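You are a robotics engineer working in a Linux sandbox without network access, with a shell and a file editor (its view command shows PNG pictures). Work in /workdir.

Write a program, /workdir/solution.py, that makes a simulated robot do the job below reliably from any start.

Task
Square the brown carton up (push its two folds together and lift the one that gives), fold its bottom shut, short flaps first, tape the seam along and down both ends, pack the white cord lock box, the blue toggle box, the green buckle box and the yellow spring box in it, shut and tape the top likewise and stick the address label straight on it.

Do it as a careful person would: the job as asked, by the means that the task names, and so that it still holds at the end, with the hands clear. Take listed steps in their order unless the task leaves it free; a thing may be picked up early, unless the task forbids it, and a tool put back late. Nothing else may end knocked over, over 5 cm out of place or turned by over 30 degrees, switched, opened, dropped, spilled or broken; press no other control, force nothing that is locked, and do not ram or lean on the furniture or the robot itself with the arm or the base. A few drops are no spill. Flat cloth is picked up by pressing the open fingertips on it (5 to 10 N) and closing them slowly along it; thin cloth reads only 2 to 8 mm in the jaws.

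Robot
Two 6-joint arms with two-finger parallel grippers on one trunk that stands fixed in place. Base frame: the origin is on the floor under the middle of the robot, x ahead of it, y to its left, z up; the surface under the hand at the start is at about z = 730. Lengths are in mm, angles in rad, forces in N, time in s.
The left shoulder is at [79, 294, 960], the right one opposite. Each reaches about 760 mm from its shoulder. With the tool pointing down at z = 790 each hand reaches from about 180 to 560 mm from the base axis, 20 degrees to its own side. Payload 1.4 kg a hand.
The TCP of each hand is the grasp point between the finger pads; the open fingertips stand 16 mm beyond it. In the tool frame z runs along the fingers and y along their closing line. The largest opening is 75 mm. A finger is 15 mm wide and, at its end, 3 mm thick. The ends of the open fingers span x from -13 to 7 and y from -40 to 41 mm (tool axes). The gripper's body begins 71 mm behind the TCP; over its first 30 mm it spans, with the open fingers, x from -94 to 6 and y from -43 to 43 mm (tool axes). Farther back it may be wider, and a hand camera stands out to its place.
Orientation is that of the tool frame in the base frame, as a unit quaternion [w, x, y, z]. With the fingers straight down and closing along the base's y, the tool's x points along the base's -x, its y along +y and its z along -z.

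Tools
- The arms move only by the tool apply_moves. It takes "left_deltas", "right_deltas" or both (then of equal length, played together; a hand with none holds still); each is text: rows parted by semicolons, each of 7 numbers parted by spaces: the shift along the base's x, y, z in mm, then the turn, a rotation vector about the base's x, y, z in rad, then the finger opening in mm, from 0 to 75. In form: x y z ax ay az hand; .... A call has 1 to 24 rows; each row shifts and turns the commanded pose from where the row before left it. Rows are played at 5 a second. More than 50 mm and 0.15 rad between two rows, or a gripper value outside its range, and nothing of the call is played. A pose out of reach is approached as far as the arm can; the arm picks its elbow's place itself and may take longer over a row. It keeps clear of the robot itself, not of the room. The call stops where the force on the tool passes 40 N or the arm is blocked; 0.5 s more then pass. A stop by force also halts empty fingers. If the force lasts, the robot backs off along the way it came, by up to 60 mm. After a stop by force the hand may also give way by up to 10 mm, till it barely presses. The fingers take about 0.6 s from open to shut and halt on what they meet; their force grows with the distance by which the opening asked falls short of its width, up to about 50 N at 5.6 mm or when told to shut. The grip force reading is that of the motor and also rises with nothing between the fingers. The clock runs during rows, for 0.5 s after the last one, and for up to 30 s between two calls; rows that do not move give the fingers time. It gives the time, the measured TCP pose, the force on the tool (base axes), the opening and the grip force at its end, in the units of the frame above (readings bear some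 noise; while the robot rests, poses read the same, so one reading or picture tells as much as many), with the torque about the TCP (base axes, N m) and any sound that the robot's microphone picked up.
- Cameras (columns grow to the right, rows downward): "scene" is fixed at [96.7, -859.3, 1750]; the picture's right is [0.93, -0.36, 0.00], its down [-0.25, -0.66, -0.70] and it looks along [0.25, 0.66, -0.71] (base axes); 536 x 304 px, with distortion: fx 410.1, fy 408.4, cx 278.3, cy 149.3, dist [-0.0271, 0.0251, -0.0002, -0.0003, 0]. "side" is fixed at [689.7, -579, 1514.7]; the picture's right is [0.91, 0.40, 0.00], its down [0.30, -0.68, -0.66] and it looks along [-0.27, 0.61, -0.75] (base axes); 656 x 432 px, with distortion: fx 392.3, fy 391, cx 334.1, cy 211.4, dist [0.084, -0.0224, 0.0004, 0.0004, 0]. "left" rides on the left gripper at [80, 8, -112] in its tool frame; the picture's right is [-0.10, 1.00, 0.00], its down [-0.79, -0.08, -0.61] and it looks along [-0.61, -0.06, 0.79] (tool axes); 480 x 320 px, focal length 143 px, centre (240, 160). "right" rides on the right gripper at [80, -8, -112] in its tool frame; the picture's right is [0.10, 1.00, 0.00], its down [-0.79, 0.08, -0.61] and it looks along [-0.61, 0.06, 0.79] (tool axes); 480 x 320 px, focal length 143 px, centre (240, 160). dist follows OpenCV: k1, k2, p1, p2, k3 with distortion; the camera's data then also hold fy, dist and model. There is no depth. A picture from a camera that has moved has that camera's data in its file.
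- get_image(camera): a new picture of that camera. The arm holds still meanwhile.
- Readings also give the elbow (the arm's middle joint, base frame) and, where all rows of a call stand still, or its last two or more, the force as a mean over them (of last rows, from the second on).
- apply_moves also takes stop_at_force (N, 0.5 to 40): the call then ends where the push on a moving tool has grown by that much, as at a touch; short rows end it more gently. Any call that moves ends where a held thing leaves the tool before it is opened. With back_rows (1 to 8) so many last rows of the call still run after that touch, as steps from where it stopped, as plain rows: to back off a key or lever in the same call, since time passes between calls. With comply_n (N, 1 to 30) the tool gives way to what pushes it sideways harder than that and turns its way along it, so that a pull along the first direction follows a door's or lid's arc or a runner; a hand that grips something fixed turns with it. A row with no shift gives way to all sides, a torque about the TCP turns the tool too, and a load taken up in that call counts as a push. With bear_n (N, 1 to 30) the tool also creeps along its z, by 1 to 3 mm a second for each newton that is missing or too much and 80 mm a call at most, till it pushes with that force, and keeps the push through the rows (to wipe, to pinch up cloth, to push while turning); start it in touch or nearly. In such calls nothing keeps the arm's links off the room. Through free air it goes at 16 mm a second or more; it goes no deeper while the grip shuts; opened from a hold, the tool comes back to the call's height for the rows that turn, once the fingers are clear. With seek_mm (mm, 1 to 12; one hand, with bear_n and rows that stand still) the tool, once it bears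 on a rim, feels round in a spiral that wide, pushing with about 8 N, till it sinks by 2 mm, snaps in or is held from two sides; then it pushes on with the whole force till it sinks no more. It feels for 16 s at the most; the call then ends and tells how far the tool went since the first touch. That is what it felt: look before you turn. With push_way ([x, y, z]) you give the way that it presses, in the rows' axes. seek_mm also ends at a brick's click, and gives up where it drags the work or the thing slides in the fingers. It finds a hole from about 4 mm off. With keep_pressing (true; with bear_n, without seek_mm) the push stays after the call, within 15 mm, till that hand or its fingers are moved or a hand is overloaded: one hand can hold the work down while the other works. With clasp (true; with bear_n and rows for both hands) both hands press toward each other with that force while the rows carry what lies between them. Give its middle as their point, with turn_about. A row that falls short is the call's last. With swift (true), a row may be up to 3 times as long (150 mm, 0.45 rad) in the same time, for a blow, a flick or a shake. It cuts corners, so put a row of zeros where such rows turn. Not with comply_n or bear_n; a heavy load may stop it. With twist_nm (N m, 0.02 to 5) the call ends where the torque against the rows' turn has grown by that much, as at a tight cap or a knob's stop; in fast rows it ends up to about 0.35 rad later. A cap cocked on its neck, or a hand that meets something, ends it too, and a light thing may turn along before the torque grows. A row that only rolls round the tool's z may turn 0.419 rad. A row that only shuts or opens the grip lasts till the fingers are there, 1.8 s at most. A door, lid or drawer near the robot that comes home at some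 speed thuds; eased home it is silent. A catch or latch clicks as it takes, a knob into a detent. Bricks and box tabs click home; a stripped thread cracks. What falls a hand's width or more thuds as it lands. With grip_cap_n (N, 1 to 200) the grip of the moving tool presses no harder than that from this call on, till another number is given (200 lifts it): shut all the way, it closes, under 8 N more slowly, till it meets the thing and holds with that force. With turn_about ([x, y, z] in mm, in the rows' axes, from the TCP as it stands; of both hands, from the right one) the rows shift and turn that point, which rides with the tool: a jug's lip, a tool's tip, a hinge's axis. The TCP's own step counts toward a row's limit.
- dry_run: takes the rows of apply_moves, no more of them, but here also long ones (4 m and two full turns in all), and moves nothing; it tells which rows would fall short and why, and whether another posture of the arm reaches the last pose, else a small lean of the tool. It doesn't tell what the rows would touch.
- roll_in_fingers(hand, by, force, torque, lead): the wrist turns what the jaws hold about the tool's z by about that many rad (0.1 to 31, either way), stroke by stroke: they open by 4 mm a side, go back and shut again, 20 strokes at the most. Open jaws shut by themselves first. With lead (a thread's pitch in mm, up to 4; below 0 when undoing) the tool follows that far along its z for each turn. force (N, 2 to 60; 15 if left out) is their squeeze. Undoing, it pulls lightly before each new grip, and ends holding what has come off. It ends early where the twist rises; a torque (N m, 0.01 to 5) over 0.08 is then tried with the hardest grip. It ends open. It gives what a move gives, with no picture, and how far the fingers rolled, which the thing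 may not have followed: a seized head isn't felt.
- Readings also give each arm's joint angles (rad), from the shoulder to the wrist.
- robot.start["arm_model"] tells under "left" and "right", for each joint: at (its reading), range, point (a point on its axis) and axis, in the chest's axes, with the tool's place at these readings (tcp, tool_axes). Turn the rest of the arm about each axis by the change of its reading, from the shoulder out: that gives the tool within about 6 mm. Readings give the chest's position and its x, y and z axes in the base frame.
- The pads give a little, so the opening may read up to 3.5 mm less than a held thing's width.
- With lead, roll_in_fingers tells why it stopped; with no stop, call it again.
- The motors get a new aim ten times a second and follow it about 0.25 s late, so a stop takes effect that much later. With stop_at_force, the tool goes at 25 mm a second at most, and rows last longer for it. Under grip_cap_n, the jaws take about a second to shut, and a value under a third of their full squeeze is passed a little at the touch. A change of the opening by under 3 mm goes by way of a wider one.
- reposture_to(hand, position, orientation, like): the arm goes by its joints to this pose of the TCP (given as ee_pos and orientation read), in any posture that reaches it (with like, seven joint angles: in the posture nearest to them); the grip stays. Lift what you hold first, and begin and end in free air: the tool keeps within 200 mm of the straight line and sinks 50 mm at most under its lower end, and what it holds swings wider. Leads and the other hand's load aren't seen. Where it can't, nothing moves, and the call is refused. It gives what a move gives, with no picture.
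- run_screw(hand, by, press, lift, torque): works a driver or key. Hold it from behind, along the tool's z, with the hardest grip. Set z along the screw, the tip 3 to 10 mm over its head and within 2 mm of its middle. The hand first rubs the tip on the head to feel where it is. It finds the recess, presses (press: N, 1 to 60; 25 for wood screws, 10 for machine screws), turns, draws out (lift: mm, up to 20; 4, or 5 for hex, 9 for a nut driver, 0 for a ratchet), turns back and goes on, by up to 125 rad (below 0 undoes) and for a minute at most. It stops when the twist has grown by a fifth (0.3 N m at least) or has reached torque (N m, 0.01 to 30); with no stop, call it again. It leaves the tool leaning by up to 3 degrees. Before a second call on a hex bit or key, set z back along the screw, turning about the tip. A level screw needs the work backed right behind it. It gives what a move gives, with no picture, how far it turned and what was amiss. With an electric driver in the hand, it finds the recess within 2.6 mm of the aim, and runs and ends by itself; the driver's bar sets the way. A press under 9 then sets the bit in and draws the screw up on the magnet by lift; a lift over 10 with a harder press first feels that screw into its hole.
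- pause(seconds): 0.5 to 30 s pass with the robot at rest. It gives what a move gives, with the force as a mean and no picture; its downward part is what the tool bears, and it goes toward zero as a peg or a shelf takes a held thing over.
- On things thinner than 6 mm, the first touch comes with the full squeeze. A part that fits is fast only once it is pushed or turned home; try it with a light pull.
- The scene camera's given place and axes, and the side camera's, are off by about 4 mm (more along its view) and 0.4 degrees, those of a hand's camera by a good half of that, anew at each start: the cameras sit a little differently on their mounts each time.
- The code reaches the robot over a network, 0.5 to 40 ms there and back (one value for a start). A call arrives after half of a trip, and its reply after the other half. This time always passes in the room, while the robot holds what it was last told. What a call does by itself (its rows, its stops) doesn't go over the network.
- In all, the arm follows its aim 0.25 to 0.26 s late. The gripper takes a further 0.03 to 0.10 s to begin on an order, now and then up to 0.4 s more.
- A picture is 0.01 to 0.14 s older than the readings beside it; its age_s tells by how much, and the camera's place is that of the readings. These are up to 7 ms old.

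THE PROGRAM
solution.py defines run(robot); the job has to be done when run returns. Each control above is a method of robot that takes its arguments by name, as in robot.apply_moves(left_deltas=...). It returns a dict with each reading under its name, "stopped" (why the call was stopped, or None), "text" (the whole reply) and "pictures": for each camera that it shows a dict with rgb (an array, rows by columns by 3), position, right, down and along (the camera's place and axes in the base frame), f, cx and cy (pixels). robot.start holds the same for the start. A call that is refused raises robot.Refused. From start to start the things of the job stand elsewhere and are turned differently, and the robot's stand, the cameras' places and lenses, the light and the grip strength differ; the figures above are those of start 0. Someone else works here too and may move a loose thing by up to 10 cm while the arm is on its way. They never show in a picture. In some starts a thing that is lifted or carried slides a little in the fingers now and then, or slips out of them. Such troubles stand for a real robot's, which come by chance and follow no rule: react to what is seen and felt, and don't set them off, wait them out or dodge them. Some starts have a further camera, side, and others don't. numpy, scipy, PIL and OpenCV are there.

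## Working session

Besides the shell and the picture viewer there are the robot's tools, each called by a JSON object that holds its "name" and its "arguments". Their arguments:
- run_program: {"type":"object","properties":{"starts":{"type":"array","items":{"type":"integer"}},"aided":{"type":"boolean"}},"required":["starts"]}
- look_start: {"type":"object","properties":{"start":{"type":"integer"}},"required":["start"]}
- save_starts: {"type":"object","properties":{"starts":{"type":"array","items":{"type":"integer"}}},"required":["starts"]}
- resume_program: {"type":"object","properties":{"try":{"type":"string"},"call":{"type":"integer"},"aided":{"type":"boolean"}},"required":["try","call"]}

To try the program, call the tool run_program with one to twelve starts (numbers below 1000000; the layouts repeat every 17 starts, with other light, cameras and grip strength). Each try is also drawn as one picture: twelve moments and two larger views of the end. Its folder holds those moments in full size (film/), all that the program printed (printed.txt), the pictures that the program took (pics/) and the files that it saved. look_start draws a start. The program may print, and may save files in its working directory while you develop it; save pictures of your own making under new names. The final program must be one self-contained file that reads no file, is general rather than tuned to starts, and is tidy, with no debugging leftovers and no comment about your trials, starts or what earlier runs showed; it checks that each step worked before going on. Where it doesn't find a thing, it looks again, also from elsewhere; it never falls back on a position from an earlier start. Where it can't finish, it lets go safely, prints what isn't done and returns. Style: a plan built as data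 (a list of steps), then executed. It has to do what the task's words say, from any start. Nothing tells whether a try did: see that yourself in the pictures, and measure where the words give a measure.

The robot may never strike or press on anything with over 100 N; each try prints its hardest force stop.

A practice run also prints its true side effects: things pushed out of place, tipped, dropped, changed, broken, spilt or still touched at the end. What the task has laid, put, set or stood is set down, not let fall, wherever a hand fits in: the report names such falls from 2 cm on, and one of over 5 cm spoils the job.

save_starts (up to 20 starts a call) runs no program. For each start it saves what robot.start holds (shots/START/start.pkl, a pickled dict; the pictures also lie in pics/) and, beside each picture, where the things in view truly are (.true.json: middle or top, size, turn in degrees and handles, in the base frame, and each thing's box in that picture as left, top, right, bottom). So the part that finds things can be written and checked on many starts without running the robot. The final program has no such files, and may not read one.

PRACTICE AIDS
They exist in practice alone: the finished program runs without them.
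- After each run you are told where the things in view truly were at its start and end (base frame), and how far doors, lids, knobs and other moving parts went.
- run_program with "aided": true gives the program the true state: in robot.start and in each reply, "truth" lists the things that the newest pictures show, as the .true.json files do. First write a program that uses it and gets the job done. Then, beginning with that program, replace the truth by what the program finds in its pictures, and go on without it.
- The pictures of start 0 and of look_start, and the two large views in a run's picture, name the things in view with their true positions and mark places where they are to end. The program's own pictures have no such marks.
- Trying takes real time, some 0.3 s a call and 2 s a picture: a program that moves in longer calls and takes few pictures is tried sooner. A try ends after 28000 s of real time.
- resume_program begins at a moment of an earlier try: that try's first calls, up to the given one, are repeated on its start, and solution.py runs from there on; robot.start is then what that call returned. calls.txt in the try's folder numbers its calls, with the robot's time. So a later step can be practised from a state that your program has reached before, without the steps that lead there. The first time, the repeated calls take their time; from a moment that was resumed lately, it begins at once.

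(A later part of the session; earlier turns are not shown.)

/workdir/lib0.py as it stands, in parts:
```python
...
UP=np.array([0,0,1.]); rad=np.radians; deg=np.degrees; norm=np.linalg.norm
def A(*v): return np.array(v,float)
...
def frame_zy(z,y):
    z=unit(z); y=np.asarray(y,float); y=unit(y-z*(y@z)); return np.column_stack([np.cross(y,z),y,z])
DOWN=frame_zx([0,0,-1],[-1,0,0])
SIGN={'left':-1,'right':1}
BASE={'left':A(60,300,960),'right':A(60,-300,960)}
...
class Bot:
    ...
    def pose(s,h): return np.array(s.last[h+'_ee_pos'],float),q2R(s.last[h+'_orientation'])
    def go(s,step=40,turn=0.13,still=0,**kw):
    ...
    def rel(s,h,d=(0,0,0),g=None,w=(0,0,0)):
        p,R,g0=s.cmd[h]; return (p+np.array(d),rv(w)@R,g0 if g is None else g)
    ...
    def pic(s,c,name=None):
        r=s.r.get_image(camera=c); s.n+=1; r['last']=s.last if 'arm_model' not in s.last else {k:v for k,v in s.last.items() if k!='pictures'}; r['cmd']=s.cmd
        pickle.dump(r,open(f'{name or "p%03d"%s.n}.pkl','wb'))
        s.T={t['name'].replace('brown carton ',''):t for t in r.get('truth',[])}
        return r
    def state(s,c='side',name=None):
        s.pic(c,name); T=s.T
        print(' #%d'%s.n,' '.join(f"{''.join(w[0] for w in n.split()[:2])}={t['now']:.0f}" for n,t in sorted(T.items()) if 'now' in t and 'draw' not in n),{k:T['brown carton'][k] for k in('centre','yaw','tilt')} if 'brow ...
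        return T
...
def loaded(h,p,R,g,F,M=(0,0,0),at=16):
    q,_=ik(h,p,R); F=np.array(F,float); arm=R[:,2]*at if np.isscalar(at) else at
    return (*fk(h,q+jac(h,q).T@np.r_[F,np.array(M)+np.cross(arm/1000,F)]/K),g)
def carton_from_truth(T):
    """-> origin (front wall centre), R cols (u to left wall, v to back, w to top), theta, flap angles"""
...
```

{"name": "run_program", "arguments": {"starts": [4], "aided": true}}

```text
start 4: the program ran to its end; ended at 37 s after 36 calls; force stops 1, the hardest at 42 N; side effects: none; picture: runs/024_start4/film.png
truly, at the start (base frame, mm): white cord lock box middle [525.0, 378.0, 748.0], turned 149.0 degrees; brown carton inside top [408.0, 23.0, 808.0], turned -90.0 degrees; blue toggle box middle [325.0, 371.0, 748.0], turned -108.0 degrees; green buckle box middle [616.0, 167.0, 748.0], turned -173.0 degrees; yellow spring box middle [493.0, 209.0, 748.0], turned 143.0 degrees; address label middle [643.0, -357.0, 805.0], turned -90.0 degrees; brown carton back bottom flap middle [364.0, -127.0, 741.0], turned to 0.0 degrees (shut 90.0, open 0.0); brown carton left bottom flap middle [368.0, 58.0, 738.0], turned to 0.0 degrees (shut 90.0, open 0.0); brown carton front bottom flap middle [364.0, 23.0, 732.0], turned to 0.0 degrees (shut 90.0, open 0.0); brown carton right bottom flap middle [368.0, -162.0, 734.0], turned to -0.0 degrees (shut 90.0, open 0.0); brown carton left wall middle [448.0, 58.0, 738.0], turned to 2.0 degrees (shut 90.0, open 0.0); brown carton back wall middle [448.0, -127.0, 741.0], turned to 178.0 degrees (shut 90.0, open 0.0); brown carton right wall middle [448.0, -162.0, 734.0], turned to 2.0 degrees (shut 90.0, open 0.0); brown carton left top flap middle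 [528.0, 58.0, 738.0], turned to 0.0 degrees (shut 90.0, open 0.0); brown carton front top flap middle [532.0, 23.0, 732.0], turned to 0.0 degrees (shut 90.0, open 0.0); brown carton back top flap middle [532.0, -127.0, 741.0], turned to 0.0 degrees (shut 90.0, open 0.0)
truly, at the end (base frame, mm): white cord lock box middle [525.0, 378.0, 748.0], turned 149.0 degrees; brown carton inside top [414.0, -35.0, 809.0], turned -89.0 degrees; blue toggle box middle [325.0, 371.0, 748.0], turned -108.0 degrees; green buckle box middle [616.0, 167.0, 748.0], turned -173.0 degrees; yellow spring box middle [493.0, 213.0, 748.0], turned 140.0 degrees; address label middle [643.0, -357.0, 805.0], turned -90.0 degrees; brown carton back wall middle [456.0, -184.0, 741.0], turned to 178.0 degrees (shut 90.0, open 0.0); brown carton back bottom flap middle [372.0, -185.0, 741.0], turned to 0.5 degrees (shut 90.0, open 0.0); brown carton right wall middle [456.0, -219.0, 734.0], turned to 2.0 degrees (shut 90.0, open 0.0); brown carton left wall middle [453.0, 1.0, 738.0], turned to 2.0 degrees (shut 90.0, open 0.0); brown carton back top flap middle [540.0, -183.0, 741.0], turned to 0.5 degrees (shut 90.0, open 0.0); brown carton right bottom flap middle [376.0, -220.0, 734.0], turned to -0.1 degrees (shut 90.0, open 0.0); brown carton right top flap middle [536.0, -218.0, 734.0], turned to -0.0 degrees (shut 90.0, open 0.0); brown carton left bottom flap middle [373.0, 0.0, 738.0], turned to 0.3 degrees (shut 90.0, open 0.0); brown carton left top flap middle [533.0, 2.0, 738.0], turned to 0.2 degrees (shut 90.0, open 0.0); brown carton front bottom flap middle [370.0, -35.0, 732.0], turned to 0.0 degrees (shut 90.0, open 0.0)
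truly, parts that move: brown carton back bottom flap turns from 90 (shut) to 0 (open) degrees: 0 at the start, 0 to 0.5 on the way, 0.5 at the end; brown carton left bottom flap turns from 90 (shut) to 0 (open) degrees: 0 at the start, 0 to 0.3 on the way, 0.3 at the end; brown carton front bottom flap turns from 90 (shut) to 0 (open) degrees: 0 at the start, 0 to 0.1 on the way, 0 at the end; brown carton right bottom flap turns from 90 (shut) to 0 (open) degrees: -0 at the start, -0.6 to -0 on the way, -0.1 at the end; brown carton left wall turns from 90 (shut) to 0 (open) degrees: 2 at the start, 2 to 2 on the way, 2 at the end; brown carton back wall turns from 90 (shut) to 0 (open) degrees: 178 at the start, 178 to 178 on the way, 178 at the end; brown carton right wall turns from 90 (shut) to 0 (open) degrees: 2 at the start, 2 to 2 on the way, 2 at the end; brown carton left top flap turns from 90 (shut) to 0 (open) degrees: 0 at the start, 0 to 0.2 on the way, 0.2 at the end
): TOUCH; line
0.7527864224614405 1.9416172934505767
0 10 [449.8 131.2 748.8] [ 450.2 -202.2  763.7] [-2.0, -9.2, 1.6] #5 th=2  mid [448. -50. 736.] u [-0.  1.  0.] w [ 1.  0. -0.] 
2 20 [449.5 127.3 749.6] [ 453.8 -198.4  764.7] [2.1, -19.5, -0.6] #7 th=2  mid [450. -50. 736.] u [-0.01  1.   -0.  ] w [1.   0.01 0.  ] 
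4 30 [449.6 122.4 750.5] [ 457.5 -195.6  769.1] [2.8, -30.3, -1.0] #9 th=2  mid [453. -51. 739.] u [-0.03  1.   -0.01] w [ 1.    0.03 -0.  ] 
9 30 [449.9 121.8 750.3] [ 461.  -195.7  779.9] [1.6, -29.9, 1.1] #11 th=2  mid [455. -51. 744.] u [-0.04  1.   -0.04] w [ 1.    0.04 -0.  ] 
15 22 [449.9 124.5 749.8] [ 463.2 -197.5  793.2] [1.9, -21.7, 0.1] #13 th=2  mid [455. -51. 751.] u [-0.04  1.   -0.08] w [ 1.    0.04 -0.  ] 
25 14 [449.4 124.6 749.3] [ 455.1 -200.2  815.3] [0.0, -14.2, 1.2] #15 th=2  mid [450. -52. 763.] u [-0.02  0.99 -0.14] w [ 1.    0.02 -0.  ] 
40 9 [449.1 114.9 748.6] [ 452.6 -206.   841.2] [-0.3, -10.6, 1.2] #17 th=2  mid [449. -60. 776.] u [-0.01  0.98 -0.22] w [1.   0.01 0.  ] 
60 6 [448.9 101.4 748.7] [ 453.7 -211.2  868.8] [-0.3, -8.8, 1.0] #19 th=2  mid [449. -70. 791.] u [-0.01  0.95 -0.3 ] w [1.   0.01 0.  ] 
80 4 [450.3  81.7 747.7] [ 457.5 -225.4  884.3] [0.4, -7.3, 2.0] #21 th=2  mid [452. -89. 800.] u [-0.02  0.94 -0.35] w [1.   0.02 0.  ] 
95 3 [450.9  82.7 746.9] [ 459.7 -223.9  886.8] [0.9, -11.5, 3.1] #23 th=2  mid [453. -88. 802.] u [-0.02  0.93 -0.35] w [ 1.    0.02 -0.02] 
  !! stops so far: 1, the hardest at 42 N
  !! stopped in row 3 (left hand): the force on the tool passed its limit at 42 N (the readings are from after the stop); the commanded pose is now the measured one
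 #25 th=2 rb=-1 mid [ 455. -109.  745.] u [-0.01  1.    0.02] w [ 1.    0.01 -0.  ] 
  !! stops so far: 1, the hardest at 42 N
 #27 th=2  mid [ 455. -109.  736.] u [-0.01  1.    0.  ] w [ 1.    0.01 -0.  ] 
  !! stops so far: 1, the hardest at 42 N
 #29 th=2  mid [ 455. -109.  736.] u [-0.01  1.    0.  ] w [1.   0.01 0.  ] 
[ 446.1 -136.6  875.9] [-0.7, 0.8, -0.3]
  !! stops so far: 1, the hardest at 42 N
 #31 th=2  mid [ 455. -109.  736.] u [-0.01  1.    0.  ] w [1.   0.01 0.  ] 
[447.2 -91.9 847.9] [0.0, 0.0, 0.6]
  !! stops so far: 1, the hardest at 42 N
 #33 th=2  mid [ 455. -109.  736.] u [-0.01  1.    0.  ] w [1.   0.01 0.  ] 
[447.7 -66.6 813.1] [-1.2, -1.2, 0.1]
  !! stops so far: 1, the hardest at 42 N
  !! stops so far: 1, the hardest at 42 N
 #36 th=2  mid [ 455. -109.  736.] u [-0.01  1.    0.  ] w [ 1.    0.01 -0.  ]
```

```bash
cd /workdir && cat > solution.py <<'E'
import sys,os
sys.path.insert(0,'/workdir')
from lib0 import *
def run(robot):
    b=Bot(robot); b.quiet=True; b.extra=lambda:None
    tip=lambda p,R,g=0:(p-R[:,2]*16,R,g)
    def theta():
        b.pic('side','tmp'); return b.T['left wall']['now'] if 'left wall' in b.T else 180-b.T['back wall']['now']
    for aL,aR in [(5,5),(-5,5),(-15,5),(15,5),(5,-5),(5,-15),(5,15),(-15,-15),(-5,-5),(15,15),(25,25),(5,5)]:
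        b.pic('side','tmp'); o,R,th,*_=carton_from_truth(b.T); ey=R[:,0]
        lf=o+ey*110; lf[2]=730; rf=lf-ey*370
        lean=lambda a:frame_zy(-UP+ey*np.tan(rad(a)),ey)
        RL=lean(-aL); RR=lean(aR)
        b.go(left=tip(lf+ey*12+UP*30,RL),right=tip(rf-ey*12+UP*30,RR),still=1)
        b.go(left=tip(lf+ey*12-UP*15,RL),stop_at_force=4)
        b.go(right=tip(rf-ey*12-UP*15,RR),stop_at_force=4)
        z={h:(b.pose(h)[0]+b.pose(h)[1][:,2]*16)[2]-730 for h in BASE}
        at=lambda F,dz:dict(left=loaded('left',*tip(lf-ey*(F*.45-3)+UP*z['left'],RL),-ey*F-UP*1.5),right=loaded('right',*tip(rf+ey*(F*.45-3)+UP*(z['right']+dz),RR),ey*F+UP*.5))
        out=[]
        for F,dz in [(10,0),(18,12),(24,15),(29,15),(33,15),(37,15)]:
            b.go(**at(F,dz),step=10); t=theta(); out.append('%.0fN:%.1f'%(-b.last['right_wrist_force'][1],t)+('!' if b.last['stopped'] else ''))
            if t>3 or b.last['stopped']: break
        print(aL,aR,'th0',th,' '.join(out),'lean',[round(SIGN[h]*deg(np.arcsin(b.pose(h)[1][:,2]@ey)),1) for h in BASE],'u',carton_from_truth(b.T)[1][2,0].round(3))
        b.go(**at(8,0),step=10); b.go(left=tip(lf+ey*12+UP*5,RL),right=tip(rf-ey*12+UP*5,RR),step=10); b.go(left=b.rel('left',UP*50),right=b.rel('right',UP*50))
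        if theta()>2.05:
            b.go(right=[tip(rf+ey*170+UP*60,DOWN),tip(rf+ey*170-UP*5,DOWN),tip(rf+ey*170+UP*60,DOWN)],step=15)
    print(b.T.get('brown carton'))
E
```

```text
(no output)
```

{"name": "run_program", "arguments": {"starts": [1], "aided": true}}

```text
start 1: the program ran to its end; ended at 253 s after 226 calls; force stops 0; side effects: none; picture: runs/025_start1/film.png
truly, at the start (base frame, mm): white cord lock box middle [693.0, 300.0, 748.0], turned -23.0 degrees; brown carton inside top [458.0, 123.0, 808.0], turned -90.0 degrees; blue toggle box middle [652.0, 437.0, 748.0], turned -132.0 degrees; green buckle box middle [469.0, 429.0, 748.0], turned -12.0 degrees; yellow spring box middle [538.0, 504.0, 748.0], turned -176.0 degrees; address label middle [693.0, -257.0, 805.0], turned -90.0 degrees; brown carton back bottom flap middle [414.0, -27.0, 741.0], turned to 0.0 degrees (shut 90.0, open 0.0); brown carton front bottom flap middle [414.0, 123.0, 732.0], turned to 0.0 degrees (shut 90.0, open 0.0); brown carton back wall middle [498.0, -27.0, 741.0], turned to 178.0 degrees (shut 90.0, open 0.0); brown carton left bottom flap middle [418.0, 158.0, 738.0], turned to 0.0 degrees (shut 90.0, open 0.0); brown carton left wall middle [498.0, 158.0, 738.0], turned to 2.0 degrees (shut 90.0, open 0.0); brown carton back top flap middle [582.0, -27.0, 741.0], turned to 0.0 degrees (shut 90.0, open 0.0); brown carton left top flap middle [578.0, 158.0, 738.0], turned to 0.0 degrees (shut 90.0, open 0.0); brown carton front top flap middle [582.0, 123.0, 732.0], turned to 0.0 degrees (shut 90.0, open 0.0)
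truly, at the end (base frame, mm): white cord lock box middle [693.0, 300.0, 748.0], turned -23.0 degrees; brown carton inside top [457.0, 213.0, 808.0], turned -89.0 degrees; blue toggle box middle [652.0, 437.0, 748.0], turned -132.0 degrees; green buckle box middle [469.0, 429.0, 748.0], turned -12.0 degrees; yellow spring box middle [538.0, 504.0, 748.0], turned -176.0 degrees; address label middle [693.0, -257.0, 805.0], turned -90.0 degrees; brown carton left wall middle [496.0, 248.0, 738.0], turned to 2.0 degrees (shut 90.0, open 0.0); brown carton left bottom flap middle [416.0, 247.0, 738.0], turned to 0.2 degrees (shut 90.0, open 0.0); brown carton left top flap middle [576.0, 250.0, 738.0], turned to 0.0 degrees (shut 90.0, open 0.0); brown carton right wall middle [499.0, 28.0, 734.0], turned to 2.0 degrees (shut 90.0, open 0.0); brown carton front bottom flap middle [413.0, 212.0, 732.0], turned to 0.1 degrees (shut 90.0, open 0.0); brown carton front top flap middle [580.0, 214.0, 732.0], turned to 0.1 degrees (shut 90.0, open 0.0); brown carton back wall middle [498.0, 63.0, 741.0], turned to 178.0 degrees (shut 90.0, open 0.0); brown carton right bottom flap middle [419.0, 27.0, 734.0], turned to 0.0 degrees (shut 90.0, open 0.0); brown carton back top flap middle [582.0, 65.0, 741.0], turned to 0.1 degrees (shut 90.0, open 0.0); brown carton back bottom flap middle [415.0, 62.0, 741.0], turned to 0.1 degrees (shut 90.0, open 0.0)
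truly, parts that move: brown carton back bottom flap turns from 90 (shut) to 0 (open) degrees: 0 at the start, 0 to 0.1 on the way, 0.1 at the end; brown carton front bottom flap turns from 90 (shut) to 0 (open) degrees: 0 at the start, 0 to 0.1 on the way, 0.1 at the end; brown carton back wall turns from 90 (shut) to 0 (open) degrees: 178 at the start, 174.7 to 178 on the way, 178 at the end; brown carton left bottom flap turns from 90 (shut) to 0 (open) degrees: 0 at the start, 0 to 0.3 on the way, 0.2 at the end; brown carton left wall turns from 90 (shut) to 0 (open) degrees: 2 at the start, 2 to 5.3 on the way, 2 at the end; brown carton back top flap turns from 90 (shut) to 0 (open) degrees: 0 at the start, 0 to 0.1 on the way, 0.1 at the end; brown carton left top flap turns from 90 (shut) to 0 (open) degrees: 0 at the start, 0 to 0 on the way, 0 at the end; brown carton front top flap turns from 90 (shut) to 0 (open) degrees: 0 at the start, 0 to 0.1 on the way, 0.1 at the end
 5 [466.22 -93.06 805.65] [0.58 1.44 0.43 1.1  0.99 0.43] -0.02
UNREACH left 0 1 3 [ 456.08 -114.97  817.53] [0.59 1.37 0.45 1.   0.97 0.46] -0.02
UNREACH left 0 1 5 [ 444.74 -135.6   830.19] [0.59 1.36 0.42 0.97 0.96 0.47] -0.02
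5 -15 th0 2.0 1N:2.0 -0N:2.0 -0N:2.0 -0N:2.0 2N:2.0 1N:2.0! lean [np.float64(37.4), np.float64(19.2)] u -0.001
UNREACH left 0 1 15 [499.31  37.09 759.93] [0.57 1.38 0.46 1.01 1.01 0.46] -0.01
UNREACH left 0 2 2 [505.59  97.94 800.93] [0.37 1.28 0.51 1.32 1.49 0.28] -0.01
5 15 th0 2.0 -0N:2.0 1N:2.0 0N:2.0 -0N:2.0 1N:2.0 5N:2.0 lean [np.float64(43.2), np.float64(47.0)] u -0.001
UNREACH left 0 2 5 [494.59  85.64 775.45] [0.44 1.34 0.44 1.39 1.62 0.38] -0.02
UNREACH left 0 1 3 [494.59  85.64 730.45] [0.46 1.45 0.24 1.41 1.68 0.37] -0.04
UNREACH left 0 2 8 [470.97  21.06 787.62] [0.49 1.32 0.53 1.25 1.67 0.41] -0.0
UNREACH left 0 1 9 [464.78 -32.18 794.76] [0.52 1.35 0.44 1.3  1.6  0.45] -0.02
UNREACH left 0 1 5 [457.43 -71.42 804.18] [0.63 1.41 0.27 1.33 1.49 0.57] -0.03
UNREACH left 0 1 8 [ 449.33 -103.17  814.59] [0.63 1.33 0.37 1.31 1.49 0.57] -0.02
-15 -15 th0 2.0 1N:2.0 1N:2.0 0N:2.0 -1N:2.0! lean [np.float64(15.7), np.float64(14.6)] u -0.001
UNREACH left 0 1 13 [471.96  34.4  786.81] [0.67 1.37 0.36 1.24 1.38 0.6 ] -0.03
UNREACH left 0 1 7 [494.59  85.64 750.45] [0.55 1.45 0.24 1.48 1.69 0.5 ] -0.04
UNREACH left 0 1 2 [479.9  37.4 811.7] [0.56 1.44 0.24 1.47 1.69 0.51] -0.04
UNREACH right 0 3 3 [475.03 118.   835.91] [0.61 1.28 0.54 0.88 1.03 0.58] -0.0
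-5 -5 th0 2.0 -2N:2.0 1N:2.0 0N:2.0 2N:2.0 4N:2.0 0N:2.0! lean [np.float64(24.8), np.float64(30.0)] u -0.001
UNREACH right 0 1 16 [501.75 -68.84 753.54] [0.55 1.27 0.53 1.01 1.19 0.54] -0.0
15 15 th0 2.0 11N:2.0 20N:2.0 24N:2.0 2N:2.0! lean [np.float64(12.6), np.float64(12.5)] u -0.034
25 25 th0 2.0 0N:2.0 -0N:2.0 1N:2.0 2N:2.0 1N:2.0 0N:2.0 lean [np.float64(61.6), np.float64(62.3)] u -0.001
UNREACH right 0 5 6 [492.3   41.89 806.07] [0.51 1.29 0.54 1.07 1.21 0.48] -0.0
UNREACH right 0 1 5 [483.66  78.79 824.94] [0.53 1.3  0.52 1.06 1.17 0.49] -0.01
UNREACH right 0 1 4 [474.18 107.95 840.14] [0.57 1.3  0.47 1.01 1.07 0.52] -0.01
UNREACH right 0 1 3 [464.98 129.95 853.32] [0.6  1.31 0.44 0.97 0.99 0.55] -0.02
UNREACH right 0 1 3 [454.37 150.58 867.25] [0.63 1.32 0.41 0.94 0.92 0.57] -0.02
5 5 th0 2.0 -0N:2.0 0N:2.0 2N:2.0 2N:2.0 6N:2.0 10N:2.0 lean [np.float64(41.0), np.float64(46.9)] u -0.001
UNREACH right 0 1 21 [499.81 -23.02 773.63] [0.63 1.31 0.43 0.92 0.9  0.57] -0.02
None
```

```bash
cd /workdir && grep -v UNREACH runs/025_start1/printed.txt | cut -c1-160 | head -6; grep UNREACH runs/025_start1/printed.txt | head -3
```

```text
5 5 th0 2.0 10N:2.0 20N:2.0 25N:2.1 2N:5.3! lean [np.float64(1.5), np.float64(2.7)] u -0.01
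-5 5 th0 2.0 0N:2.0 0N:2.0 1N:2.0 3N:2.0 7N:2.0 -1N:2.0! lean [np.float64(31.3), np.float64(39.9)] u -0.001
-15 5 th0 2.0 11N:2.0 20N:2.0 26N:2.0 34N:2.0 1N:2.0! lean [np.float64(-16.5), np.float64(4.6)] u -0.002
15 5 th0 2.0 1N:2.0 -1N:2.0 -0N:2.0 1N:2.0 3N:2.0 8N:2.0 lean [np.float64(50.8), np.float64(45.7)] u -0.001
5 -5 th0 2.0 0N:2.0 0N:2.0 -0N:2.0 1N:2.0 6N:2.0 10N:2.0 lean [np.float64(41.4), np.float64(31.8)] u -0.001
5 -15 th0 2.0 1N:2.0 -0N:2.0 -0N:2.0 -0N:2.0 2N:2.0 1N:2.0! lean [np.float64(37.4), np.float64(19.2)] u -0.001
UNREACH left 0 9 9 [497.58  23.96 762.91] [0.45 1.35 0.54 1.13 1.32 0.35] -0.0
UNREACH left 0 1 6 [487.74 -27.38 777.87] [0.46 1.35 0.54 1.13 1.3  0.36] -0.0
UNREACH left 0 1 5 [477.16 -64.08 792.07] [0.51 1.36 0.5  1.08 1.16 0.4 ] -0.01
```

```bash
cd /workdir && cat > solution.py <<'E'
import sys,os
sys.path.insert(0,'/workdir')
from lib0 import *
def run(robot):
    b=Bot(robot); b.quiet=True; b.extra=lambda:None
    tip=lambda p,R,g=0:(p-R[:,2]*16,R,g)
    T=lambda h:b.pose(h)[0]+b.pose(h)[1][:,2]*16
    def theta():
        b.pic('side','tmp'); return b.T['left wall']['now'] if 'left wall' in b.T else 180-b.T['back wall']['now']
    for aL,aR in [(5,5),(-5,5),(-15,5),(15,5),(25,5),(5,-5),(5,-15),(5,15),(5,25),(-15,-15),(-5,-5),(15,15),(25,25),(0,0)]:
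        b.pic('side','tmp'); o,R,th,*_=carton_from_truth(b.T); ey=R[:,0]
        lf=o+ey*110; lf[2]=730; rf=lf-ey*370
        lean=lambda a:frame_zy(-UP+ey*np.tan(rad(a)),ey)
        RL=lean(-aL); RR=lean(aR)
        b.go(left=tip(lf+ey*14+UP*30,RL),right=tip(rf-ey*14+UP*30,RR),still=1)
        b.go(left=loaded('left',*tip(lf+ey*14-UP*6,RL),-UP*4),right=loaded('right',*tip(rf-ey*14-UP*6,RR),-UP*4),step=8)
        z={h:T(h)[2]-730 for h in BASE}
        b.go(left=loaded('left',*tip(lf+UP*z['left'],RL),-UP*4-ey*5),right=loaded('right',*tip(rf+UP*z['right'],RR),-UP*4+ey*5),step=8)
        at=lambda F,dz,pl,pr:dict(left=loaded('left',*tip(pl-ey*(F*.45),RL),-ey*F-UP*3),right=loaded('right',*tip(pr+ey*(F*.45)+UP*dz,RR),ey*F+UP*(.5 if dz else -3)))
        out=['z %.0f %.0f'%(z['left'],z['right'])]
        pl=lf+ey*3+UP*z['left']; pr=rf-ey*3+UP*z['right']
        for F,dz in [(10,0),(15,0),(18,12),(22,15),(26,15),(30,15),(34,15)]:
            b.go(**at(F,dz,pl,pr),step=10); t=theta() if dz else 2; d=(T('left')-T('right'))@ey
            out.append('%.0fN:%.1f'%(-b.last['right_wrist_force'][1],t)+('!' if b.last['stopped'] else '') if dz else 'd%.0f'%d)
            if t>2.5 or b.last['stopped'] or d<355-F: break
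        print(aL,aR,' '.join(out),'d%.0f'%d,'lean',*[round(SIGN[h]*deg(np.arcsin(b.pose(h)[1][:,2]@ey)),1) for h in BASE],'u',carton_from_truth(b.T)[1][2,0].round(3))
        if not b.last['stopped']: b.go(**at(5,0,pl,pr),step=10)
        b.go(left=tip(lf+ey*12+UP*5,RL),right=tip(rf-ey*12+UP*5,RR),step=10); b.go(left=b.rel('left',UP*50),right=b.rel('right',UP*50))
E
```

```text
(no output)
```

{"name": "run_program", "arguments": {"starts": [4], "aided": true}}

```text
start 4: the program ran to its end; ended at 197 s after 204 calls; force stops 0; side effects: none; picture: runs/026_start4/film.png
truly, at the start (base frame, mm): white cord lock box middle [525.0, 378.0, 748.0], turned 149.0 degrees; brown carton inside top [408.0, 23.0, 808.0], turned -90.0 degrees; blue toggle box middle [325.0, 371.0, 748.0], turned -108.0 degrees; green buckle box middle [616.0, 167.0, 748.0], turned -173.0 degrees; yellow spring box middle [493.0, 209.0, 748.0], turned 143.0 degrees; address label middle [643.0, -357.0, 805.0], turned -90.0 degrees; brown carton back bottom flap middle [364.0, -127.0, 741.0], turned to 0.0 degrees (shut 90.0, open 0.0); brown carton left bottom flap middle [368.0, 58.0, 738.0], turned to 0.0 degrees (shut 90.0, open 0.0); brown carton front bottom flap middle [364.0, 23.0, 732.0], turned to 0.0 degrees (shut 90.0, open 0.0); brown carton right bottom flap middle [368.0, -162.0, 734.0], turned to -0.0 degrees (shut 90.0, open 0.0); brown carton left wall middle [448.0, 58.0, 738.0], turned to 2.0 degrees (shut 90.0, open 0.0); brown carton back wall middle [448.0, -127.0, 741.0], turned to 178.0 degrees (shut 90.0, open 0.0); brown carton right wall middle [448.0, -162.0, 734.0], turned to 2.0 degrees (shut 90.0, open 0.0); brown carton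 left top flap middle [528.0, 58.0, 738.0], turned to 0.0 degrees (shut 90.0, open 0.0); brown carton front top flap middle [532.0, 23.0, 732.0], turned to 0.0 degrees (shut 90.0, open 0.0); brown carton back top flap middle [532.0, -127.0, 741.0], turned to 0.0 degrees (shut 90.0, open 0.0)
truly, at the end (base frame, mm): white cord lock box middle [525.0, 378.0, 748.0], turned 149.0 degrees; brown carton inside top [386.0, -15.0, 808.0], turned -94.0 degrees; blue toggle box middle [325.0, 371.0, 748.0], turned -108.0 degrees; green buckle box middle [616.0, 167.0, 748.0], turned -173.0 degrees; yellow spring box middle [495.0, 208.0, 748.0], turned 143.0 degrees; address label middle [643.0, -357.0, 805.0], turned -90.0 degrees; brown carton right wall middle [411.0, -202.0, 734.0], turned to 2.0 degrees (shut 90.0, open 0.0); brown carton left wall middle [428.0, 17.0, 738.0], turned to 2.0 degrees (shut 90.0, open 0.0); brown carton right top flap middle [491.0, -208.0, 734.0], turned to 0.1 degrees (shut 90.0, open 0.0); brown carton back wall middle [414.0, -167.0, 741.0], turned to 178.0 degrees (shut 90.0, open 0.0); brown carton left top flap middle [508.0, 11.0, 738.0], turned to 0.1 degrees (shut 90.0, open 0.0); brown carton right bottom flap middle [332.0, -196.0, 734.0], turned to 0.2 degrees (shut 90.0, open 0.0); brown carton left bottom flap middle [349.0, 24.0, 738.0], turned to 0.0 degrees (shut 90.0, open 0.0); brown carton back top flap middle [498.0, -174.0, 741.0], turned to 0.2 degrees (shut 90.0, open 0.0); brown carton back bottom flap middle [330.0, -161.0, 741.0], turned to 0.2 degrees (shut 90.0, open 0.0); brown carton front top flap middle [509.0, -24.0, 732.0], turned to 0.2 degrees (shut 90.0, open 0.0)
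truly, parts that move: brown carton back bottom flap turns from 90 (shut) to 0 (open) degrees: 0 at the start, 0 to 0.2 on the way, 0.2 at the end; brown carton left bottom flap turns from 90 (shut) to 0 (open) degrees: 0 at the start, 0 to 0 on the way, 0 at the end; brown carton front bottom flap turns from 90 (shut) to 0 (open) degrees: 0 at the start, 0 to 0.3 on the way, 0.3 at the end; brown carton right bottom flap turns from 90 (shut) to 0 (open) degrees: -0 at the start, -0 to 0.3 on the way, 0.2 at the end; brown carton left wall turns from 90 (shut) to 0 (open) degrees: 2 at the start, 2 to 6.3 on the way, 2 at the end; brown carton back wall turns from 90 (shut) to 0 (open) degrees: 178 at the start, 173.7 to 178 on the way, 178 at the end; brown carton right wall turns from 90 (shut) to 0 (open) degrees: 2 at the start, 2 to 2.6 on the way, 2 at the end; brown carton left top flap turns from 90 (shut) to 0 (open) degrees: 0 at the start, 0 to 0.1 on the way, 0.1 at the end
5 5 z -1 -0 d363 d360 19N:2.0 24N:2.0 27N:2.0 32N:6.3 d347 lean 7.2 7.1 u 0.001
-5 5 z -0 -0 d361 d357 21N:2.0 25N:2.0 31N:2.0 1N:2.0! d369 lean -5.1 5.8 u 0.001
-15 5 z -1 0 d362 d358 22N:2.0 27N:2.0 2N:2.0! d369 lean -14.3 5.1 u 0.003
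15 5 z 1 0 d361 d358 22N:2.4 27N:3.8 d352 lean 20.2 9.5 u 0.001
25 5 z 1 -0 d361 d358 23N:2.6 d356 lean 30.0 9.7 u -0.0
5 -5 z -0 -1 d363 d359 21N:2.0 26N:3.3 d354 lean 9.4 0.3 u 0.001
5 -15 z -0 6 d304 d304 lean 11.7 -3.7 u 0.001
5 15 z -0 1 d359 d355 20N:2.0 25N:2.0 29N:2.0 1N:2.0! d367 lean 4.9 16.1 u -0.002
5 25 z -0 2 d358 d354 23N:2.0 27N:2.0 31N:2.0 2N:2.0! d364 lean 6.3 24.7 u -0.02
-15 -15 z -0 3 d366 d362 21N:2.0 26N:2.0 0N:2.0! d368 lean -14.1 -14.9 u -0.001
-5 -5 z -0 -1 d364 d360 21N:2.0 26N:2.0 31N:2.0 1N:2.0! d371 lean -5.1 -5.1 u 0.001
15 15 z 1 1 d360 d356 22N:2.0 27N:2.0 31N:2.0 1N:2.0! d365 lean 16.7 15.5 u -0.008
25 25 z 2 3 d359 d356 22N:2.0 26N:2.0 28N:2.0 35N:2.0 2N:2.0! d364 lean 25.6 24.5 u -0.025
0 0 z 0 1 d361 d357 22N:2.0 26N:2.0 32N:2.0 0N:2.0! d362 lean -1.2 2.6 u 0.001
```

```bash
cd /workdir && python3 - <<'E'
s=open('solution.py').read()
a=s.index('for aL,aR in'); b=s.index(':\n',a)
s=s[:a]+'for aL,aR in [(20,0),(30,0),(45,0),(30,-6),(30,-12),(30,6),(30,12),(30,20),(45,-6),(45,12),(20,-6)]'+s[b:]
s=s.replace('[(10,0),(15,0),(18,12),(22,15),(26,15),(30,15),(34,15)]','[(8,0),(9,20),(12,22),(15,22),(18,22),(21,22),(24,22),(27,22),(30,22)]').replace('rf-ey*14','rf-ey*18')
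open('solution.py','w').write(s)
E
```

```text
(no output)
```

{"name": "run_program", "arguments": {"starts": [4], "aided": true}}

```text
start 4: the program ran to its end; ended at 116 s after 104 calls; force stops 0; side effects: none; picture: runs/027_start4/film.png
truly, at the start (base frame, mm): white cord lock box middle [525.0, 378.0, 748.0], turned 149.0 degrees; brown carton inside top [408.0, 23.0, 808.0], turned -90.0 degrees; blue toggle box middle [325.0, 371.0, 748.0], turned -108.0 degrees; green buckle box middle [616.0, 167.0, 748.0], turned -173.0 degrees; yellow spring box middle [493.0, 209.0, 748.0], turned 143.0 degrees; address label middle [643.0, -357.0, 805.0], turned -90.0 degrees; brown carton back bottom flap middle [364.0, -127.0, 741.0], turned to 0.0 degrees (shut 90.0, open 0.0); brown carton left bottom flap middle [368.0, 58.0, 738.0], turned to 0.0 degrees (shut 90.0, open 0.0); brown carton front bottom flap middle [364.0, 23.0, 732.0], turned to 0.0 degrees (shut 90.0, open 0.0); brown carton right bottom flap middle [368.0, -162.0, 734.0], turned to -0.0 degrees (shut 90.0, open 0.0); brown carton left wall middle [448.0, 58.0, 738.0], turned to 2.0 degrees (shut 90.0, open 0.0); brown carton back wall middle [448.0, -127.0, 741.0], turned to 178.0 degrees (shut 90.0, open 0.0); brown carton right wall middle [448.0, -162.0, 734.0], turned to 2.0 degrees (shut 90.0, open 0.0); brown carton left top flap middle [528.0, 58.0, 738.0], turned to 0.0 degrees (shut 90.0, open 0.0); brown carton front top flap middle [532.0, 23.0, 732.0], turned to 0.0 degrees (shut 90.0, open 0.0); brown carton back top flap middle [532.0, -127.0, 741.0], turned to 0.0 degrees (shut 90.0, open 0.0)
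truly, at the end (base frame, mm): white cord lock box middle [531.0, 424.0, 748.0], turned 179.0 degrees; brown carton inside top [415.0, 243.0, 808.0], turned -93.0 degrees; blue toggle box middle [316.0, 402.0, 748.0], turned -91.0 degrees; green buckle box middle [622.0, 168.0, 748.0], turned -178.0 degrees; yellow spring box middle [498.0, 374.0, 748.0], turned 177.0 degrees; address label middle [643.0, -357.0, 805.0], turned -90.0 degrees; brown carton left wall middle [457.0, 276.0, 738.0], turned to 2.0 degrees (shut 90.0, open 0.0); brown carton left bottom flap middle [377.0, 280.0, 738.0], turned to 0.0 degrees (shut 90.0, open 0.0); brown carton left top flap middle [536.0, 272.0, 738.0], turned to 0.3 degrees (shut 90.0, open 0.0); brown carton right bottom flap middle [367.0, 60.0, 734.0], turned to -0.0 degrees (shut 90.0, open 0.0); brown carton back wall middle [448.0, 91.0, 741.0], turned to 178.0 degrees (shut 90.0, open 0.0); brown carton right top flap middle [526.0, 53.0, 734.0], turned to 0.0 degrees (shut 90.0, open 0.0); brown carton front bottom flap middle [371.0, 245.0, 732.0], turned to 0.0 degrees (shut 90.0, open 0.0); brown carton front top flap middle [539.0, 237.0, 732.0], turned to 0.1 degrees (shut 90.0, open 0.0); brown carton back bottom flap middle [364.0, 95.0, 741.0], turned to 0.0 degrees (shut 90.0, open 0.0); brown carton back top flap middle [532.0, 87.0, 741.0], turned to 0.0 degrees (shut 90.0, open 0.0)
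truly, parts that move: brown carton back bottom flap turns from 90 (shut) to 0 (open) degrees: 0 at the start, 0 to 0 on the way, 0 at the end; brown carton left bottom flap turns from 90 (shut) to 0 (open) degrees: 0 at the start, 0 to 0 on the way, 0 at the end; brown carton front bottom flap turns from 90 (shut) to 0 (open) degrees: 0 at the start, 0 to 0.1 on the way, 0 at the end; brown carton right bottom flap turns from 90 (shut) to 0 (open) degrees: -0 at the start, -0 to -0 on the way, -0 at the end; brown carton left wall turns from 90 (shut) to 0 (open) degrees: 2 at the start, 2 to 9 on the way, 2 at the end; brown carton back wall turns from 90 (shut) to 0 (open) degrees: 178 at the start, 171 to 178 on the way, 178 at the end; brown carton right wall turns from 90 (shut) to 0 (open) degrees: 2 at the start, 2 to 2 on the way, 2 at the end; brown carton left top flap turns from 90 (shut) to 0 (open) degrees: 0 at the start, 0 to 0.4 on the way, 0.3 at the end
20 0 z 0 -1 d366 11N:2.0 14N:2.0 17N:2.0 19N:8.8 d357 lean 21.6 0.3 u 0.002
30 0 z 3 -1 d367 10N:2.0 13N:2.0 16N:2.0 18N:9.0 d358 lean 31.3 0.8 u -0.002
45 0 z 15 -1 d314 d314 lean 47.8 7.1 u 0.001
30 -6 z 16 -1 d326 d326 lean 34.9 -2.4 u 0.001
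30 -12 z 22 -0 d335 d335 lean 35.1 -10.1 u 0.001
30 6 z 25 -0 d308 d308 lean 35.0 12.9 u 0.002
30 12 z 34 0 d309 d309 lean 35.2 18.3 u 0.001
30 20 z 34 1 d314 d314 lean 35.3 25.3 u 0.001
45 -6 z 26 1 d318 d318 lean 49.1 -1.3 u -0.001
45 12 z 9 1 d295 d295 lean 48.5 15.1 u 0.001
20 -6 z 14 1 d340 d340 lean 27.1 -6.3 u 0.001
```

```bash
cd /workdir
cat > solution.py <<'E'
import sys,os
sys.path.insert(0,'/workdir')
from lib0 import *
def run(robot):
    b=Bot(robot); b.quiet=True
    tip=lambda p,R,g=0:(p-R[:,2]*16,R,g)
    hook=lambda p,R,d:(p-R@A(0,-37.5,16-d),R,75)
    T=lambda h:b.pose(h)[0]+b.pose(h)[1][:,2]*16
    b.state(); o,R,th,*_=b.C; ey=R[:,0]; c=o-ey*75; c[2]=742
    b.go(right=tip(c+UP*30,DOWN)); b.go(right=loaded('right',*tip(c-UP*3,DOWN),-UP*8),step=10)
    b.go(right=loaded('right',*tip(c-UP*3-ey*50,DOWN),-UP*8),step=5); print('drag',T('right'),b.last['right_wrist_force'])
    b.go(right=tip(T('right')+UP*30,DOWN))
    b.state(); o,R,th,*_=b.C; ey=R[:,0]
    lf=o+ey*110; lf[2]=730; rf=lf-ey*370
    lean=lambda a:frame_zy(-UP+ey*np.tan(rad(a)),ey)
    RL=lean(-20); RR=lean(-2)
    b.go(left=tip(lf+ey*14+UP*30,RL),right=tip(rf-ey*14+UP*30,RR),still=1)
    b.go(left=loaded('left',*tip(lf+ey*14-UP*6,RL),-UP*4),right=loaded('right',*tip(rf-ey*14-UP*6,RR),-UP*4),step=8)
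    z={h:T(h)[2]-730 for h in BASE}
    b.go(left=loaded('left',*tip(lf+UP*z['left'],RL),-UP*4-ey*5),right=loaded('right',*tip(rf+UP*z['right'],RR),-UP*4+ey*5),step=8)
    def geo(th):
        H=rf+ey*(150-100*(1-np.cos(rad(min(th,90))))); return H+ey*223+UP*z['left'],H-ey*150*np.cos(rad(th))+UP*(150*np.sin(rad(th))+z['right'])
    def at(th,F,dz=0):
        l,f=geo(th); RL=lean(-np.clip(th-55,20,60))
        return dict(left=loaded('left',*tip(l-ey*F*.45,RL),-ey*F-UP*3),right=loaded('right',*tip(f+ey*(F*.45-3)-UP*min(th/2,30),RR),ey*F))
    for th,F in [(0,8),(10,10),(10,16),(10,22),(18,18),(28,12),(42,8),(60,5),(80,4),(100,3)]:
        b.go(**at(th,F),step=10)
        print(th,F,T('left'),T('right'),b.last['right_wrist_force'],end=''); b.state()
    l,_=geo(90); H=l-ey*223; H[2]=730+z['right']; arc=lambda th,r=155:H-ey*r*np.cos(rad(th))+UP*r*np.sin(rad(th))
    b.go(right=[tip(arc(t)-UP*35,RR) for t in (80,60,45)]+[tip(arc(45)-UP*35-ey*40,RR),tip(arc(45)+UP*40-ey*40,RR)],step=10); b.state()
    RR=lean(22); th=b.C[2]
    b.go(right=[hook(arc(th)+UP*40-ey*25,RR,20),hook(arc(th)-ey*25,RR,20)],step=10)
    b.go(right=[loaded('right',*hook(arc(t),RR,20),ey*2) for t in (55,70,85,100)],step=8); b.state()
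    at=lambda th,Fy,Fz:loaded('right',*hook(arc(th),RR,28),ey*Fy-UP*Fz,at=RR@A(0,37.5,16))
    b.go(right=at(102,1,5),step=5); b.state()
    b.go(left=b.rel('left',ey*150+UP*50),step=15); b.state()
    for th in (115,135,152):
        b.go(right=at(th,0,3),step=8); print(T('right'),b.last['right_wrist_force'],end=''); b.state()
    b.go(right=[at(t,0,0) for t in (135,120,105)],step=8); b.go(right=b.rel('right',UP*50)); b.state()
E
```

```text
(no output)
```

{"name": "run_program", "arguments": {"starts": [4], "aided": true}}

```text
start 4: the program ran to its end; ended at 48 s after 47 calls; force stops 1, the hardest at 40 N; side effects: none; picture: runs/028_start4/film.png
truly, at the start (base frame, mm): white cord lock box middle [525.0, 378.0, 748.0], turned 149.0 degrees; brown carton inside top [408.0, 23.0, 808.0], turned -90.0 degrees; blue toggle box middle [325.0, 371.0, 748.0], turned -108.0 degrees; green buckle box middle [616.0, 167.0, 748.0], turned -173.0 degrees; yellow spring box middle [493.0, 209.0, 748.0], turned 143.0 degrees; address label middle [643.0, -357.0, 805.0], turned -90.0 degrees; brown carton back bottom flap middle [364.0, -127.0, 741.0], turned to 0.0 degrees (shut 90.0, open 0.0); brown carton left bottom flap middle [368.0, 58.0, 738.0], turned to 0.0 degrees (shut 90.0, open 0.0); brown carton front bottom flap middle [364.0, 23.0, 732.0], turned to 0.0 degrees (shut 90.0, open 0.0); brown carton right bottom flap middle [368.0, -162.0, 734.0], turned to -0.0 degrees (shut 90.0, open 0.0); brown carton left wall middle [448.0, 58.0, 738.0], turned to 2.0 degrees (shut 90.0, open 0.0); brown carton back wall middle [448.0, -127.0, 741.0], turned to 178.0 degrees (shut 90.0, open 0.0); brown carton right wall middle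 [448.0, -162.0, 734.0], turned to 2.0 degrees (shut 90.0, open 0.0); brown carton left top flap middle [528.0, 58.0, 738.0], turned to 0.0 degrees (shut 90.0, open 0.0); brown carton front top flap middle [532.0, 23.0, 732.0], turned to 0.0 degrees (shut 90.0, open 0.0); brown carton back top flap middle [532.0, -127.0, 741.0], turned to 0.0 degrees (shut 90.0, open 0.0)
truly, at the end (base frame, mm): white cord lock box middle [525.0, 378.0, 748.0], turned 149.0 degrees; brown carton inside top [415.0, -25.0, 808.0], turned -92.0 degrees; blue toggle box middle [325.0, 371.0, 748.0], turned -108.0 degrees; green buckle box middle [616.0, 167.0, 748.0], turned -173.0 degrees; yellow spring box middle [494.0, 217.0, 748.0], turned 135.0 degrees; address label middle [643.0, -357.0, 805.0], turned -90.0 degrees; brown carton back wall middle [449.0, -174.0, 763.0], turned to 169.6 degrees (shut 90.0, open 0.0); brown carton back bottom flap middle [366.0, -171.0, 763.0], turned to 0.0 degrees (shut 90.0, open 0.0); brown carton back top flap middle [533.0, -177.0, 763.0], turned to 0.0 degrees (shut 90.0, open 0.0); brown carton right wall middle [448.0, -211.0, 745.0], turned to 10.4 degrees (shut 90.0, open 0.0); brown carton right bottom flap middle [368.0, -208.0, 745.0], turned to -0.1 degrees (shut 90.0, open 0.0); brown carton right top flap middle [528.0, -213.0, 745.0], turned to -0.1 degrees (shut 90.0, open 0.0); brown carton left wall middle [456.0, 10.0, 749.0], turned to 10.4 degrees (shut 90.0, open 0.0); brown carton front bottom flap middle [371.0, -23.0, 732.0], turned to 0.0 degrees (shut 90.0, open 0.0); brown carton front top flap middle [538.0, -30.0, 732.0], turned to 0.1 degrees (shut 90.0, open 0.0); brown carton left bottom flap middle [376.0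, 13.0, 749.0], turned to 0.0 degrees (shut 90.0, open 0.0)
truly, parts that move: brown carton back bottom flap turns from 90 (shut) to 0 (open) degrees: 0 at the start, 0 to 0 on the way, 0 at the end; brown carton left bottom flap turns from 90 (shut) to 0 (open) degrees: 0 at the start, 0 to 0 on the way, 0 at the end; brown carton front bottom flap turns from 90 (shut) to 0 (open) degrees: 0 at the start, 0 to 0.1 on the way, 0 at the end; brown carton right bottom flap turns from 90 (shut) to 0 (open) degrees: -0 at the start, -0.1 to -0 on the way, -0.1 at the end; brown carton left wall turns from 90 (shut) to 0 (open) degrees: 2 at the start, 2 to 66.8 on the way, 10.4 at the end; brown carton back wall turns from 90 (shut) to 0 (open) degrees: 178 at the start, 113.2 to 178 on the way, 169.6 at the end; brown carton right wall turns from 90 (shut) to 0 (open) degrees: 2 at the start, 2 to 66.8 on the way, 10.4 at the end; brown carton left top flap turns from 90 (shut) to 0 (open) degrees: 0 at the start, 0 to 0 on the way, 0 at the end
0.  0.] 
10 16 [450.06  98.55 733.31] [ 453.36 -260.42  746.5 ] [-1.8, -17.6, 1.2] #15 th=2  mid [452. -78. 745.] u [-0.    1.   -0.04] w [1. 0. 0.] 
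10 22 [449.96  96.32 734.32] [ 453.89 -257.39  748.6 ] [1.0, -23.7, 1.3] #17 th=9  mid [452. -78. 745.] u [-0.01  1.   -0.  ] w [ 1.    0.01 -0.  ] 
18 18 [450.24  97.78 733.29] [ 455.03 -255.69  765.1 ] [0.1, -18.4, 2.7] #19 th=16  mid [453. -76. 754.] u [-0.01  1.    0.  ] w [1.   0.01 0.  ] 
28 12 [450.19  99.38 732.78] [ 455.92 -251.65  784.31] [-0.7, -11.1, 2.1] #21 th=23  mid [453. -73. 763.] u [-0.01  1.   -0.  ] w [ 1.    0.01 -0.  ] 
42 8 [450.23  99.51 732.4 ] [ 451.36 -245.32  802.8 ] [1.0, -6.6, 0.5] #23 th=31  mid [451. -69. 772.] u [0. 1. 0.] w [ 1. -0. -0.] 
60 5 [451.4   93.14 731.72] [ 449.2  -238.95  824.31] [-0.2, -4.7, 0.7] #25 th=41  mid [450. -69. 783.] u [0.01 1.   0.  ] w [ 1.   -0.01  0.  ] 
80 4 [452.82  85.61 731.46] [ 449.37 -225.14  844.71] [1.1, -5.5, 2.4] #27 th=52  mid [451. -65. 793.] u [0.02 1.   0.  ] w [ 1.   -0.02 -0.  ] 
100 3 [454.9   81.08 733.22] [ 451.06 -198.4   863.12] [-0.6, -5.7, 6.0] #29 th=67  mid [453. -52. 804.] u [0.03 1.   0.01] w [ 1.   -0.03 -0.  ] 
  !! stops so far: 1, the hardest at 40 N
  !! stopped in row 3 (left hand): the force on the tool passed its limit at 40 N (the readings are from after the stop); the commanded pose is now the measured one
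 #31 th=62  mid [453. -62. 804.] u [ 0.04  1.   -0.01] w [ 1.   -0.04 -0.  ] 
  !! stops so far: 1, the hardest at 40 N
  !! stops so far: 1, the hardest at 40 N
 #34 th=17  mid [ 452. -102.  756.] u [0.03 1.   0.  ] w [ 1.   -0.03  0.  ] 
  !! stops so far: 1, the hardest at 40 N
 #36 th=17  mid [ 452. -102.  756.] u [0.03 1.   0.  ] w [ 1.   -0.03 -0.  ] 
  !! stops so far: 1, the hardest at 40 N
 #38 th=17  mid [ 452. -102.  756.] u [0.03 1.   0.  ] w [ 1.   -0.03  0.  ] 
  !! stops so far: 1, the hardest at 40 N
[446.67 -97.6  848.57] [-1.3, -0.4, 0.7] #40 th=17  mid [ 452. -102.  756.] u [0.03 1.   0.  ] w [ 1.   -0.03  0.  ] 
  !! stops so far: 1, the hardest at 40 N
[447.21 -53.93 817.96] [-1.2, -0.6, 0.5] #42 th=17  mid [ 452. -102.  756.] u [0.03 1.   0.  ] w [ 1.   -0.03  0.  ] 
  !! stops so far: 1, the hardest at 40 N
[447.11 -28.99 781.43] [-1.6, -0.8, 0.4] #44 th=11  mid [ 452. -100.  747.] u [ 0.04  1.   -0.  ] w [ 1.   -0.04 -0.  ] 
  !! stops so far: 1, the hardest at 40 N
  !! stops so far: 1, the hardest at 40 N
 #47 th=10  mid [ 452. -100.  747.] u [0.04 1.   0.  ] w [ 1.   -0.04 -0.  ]
```

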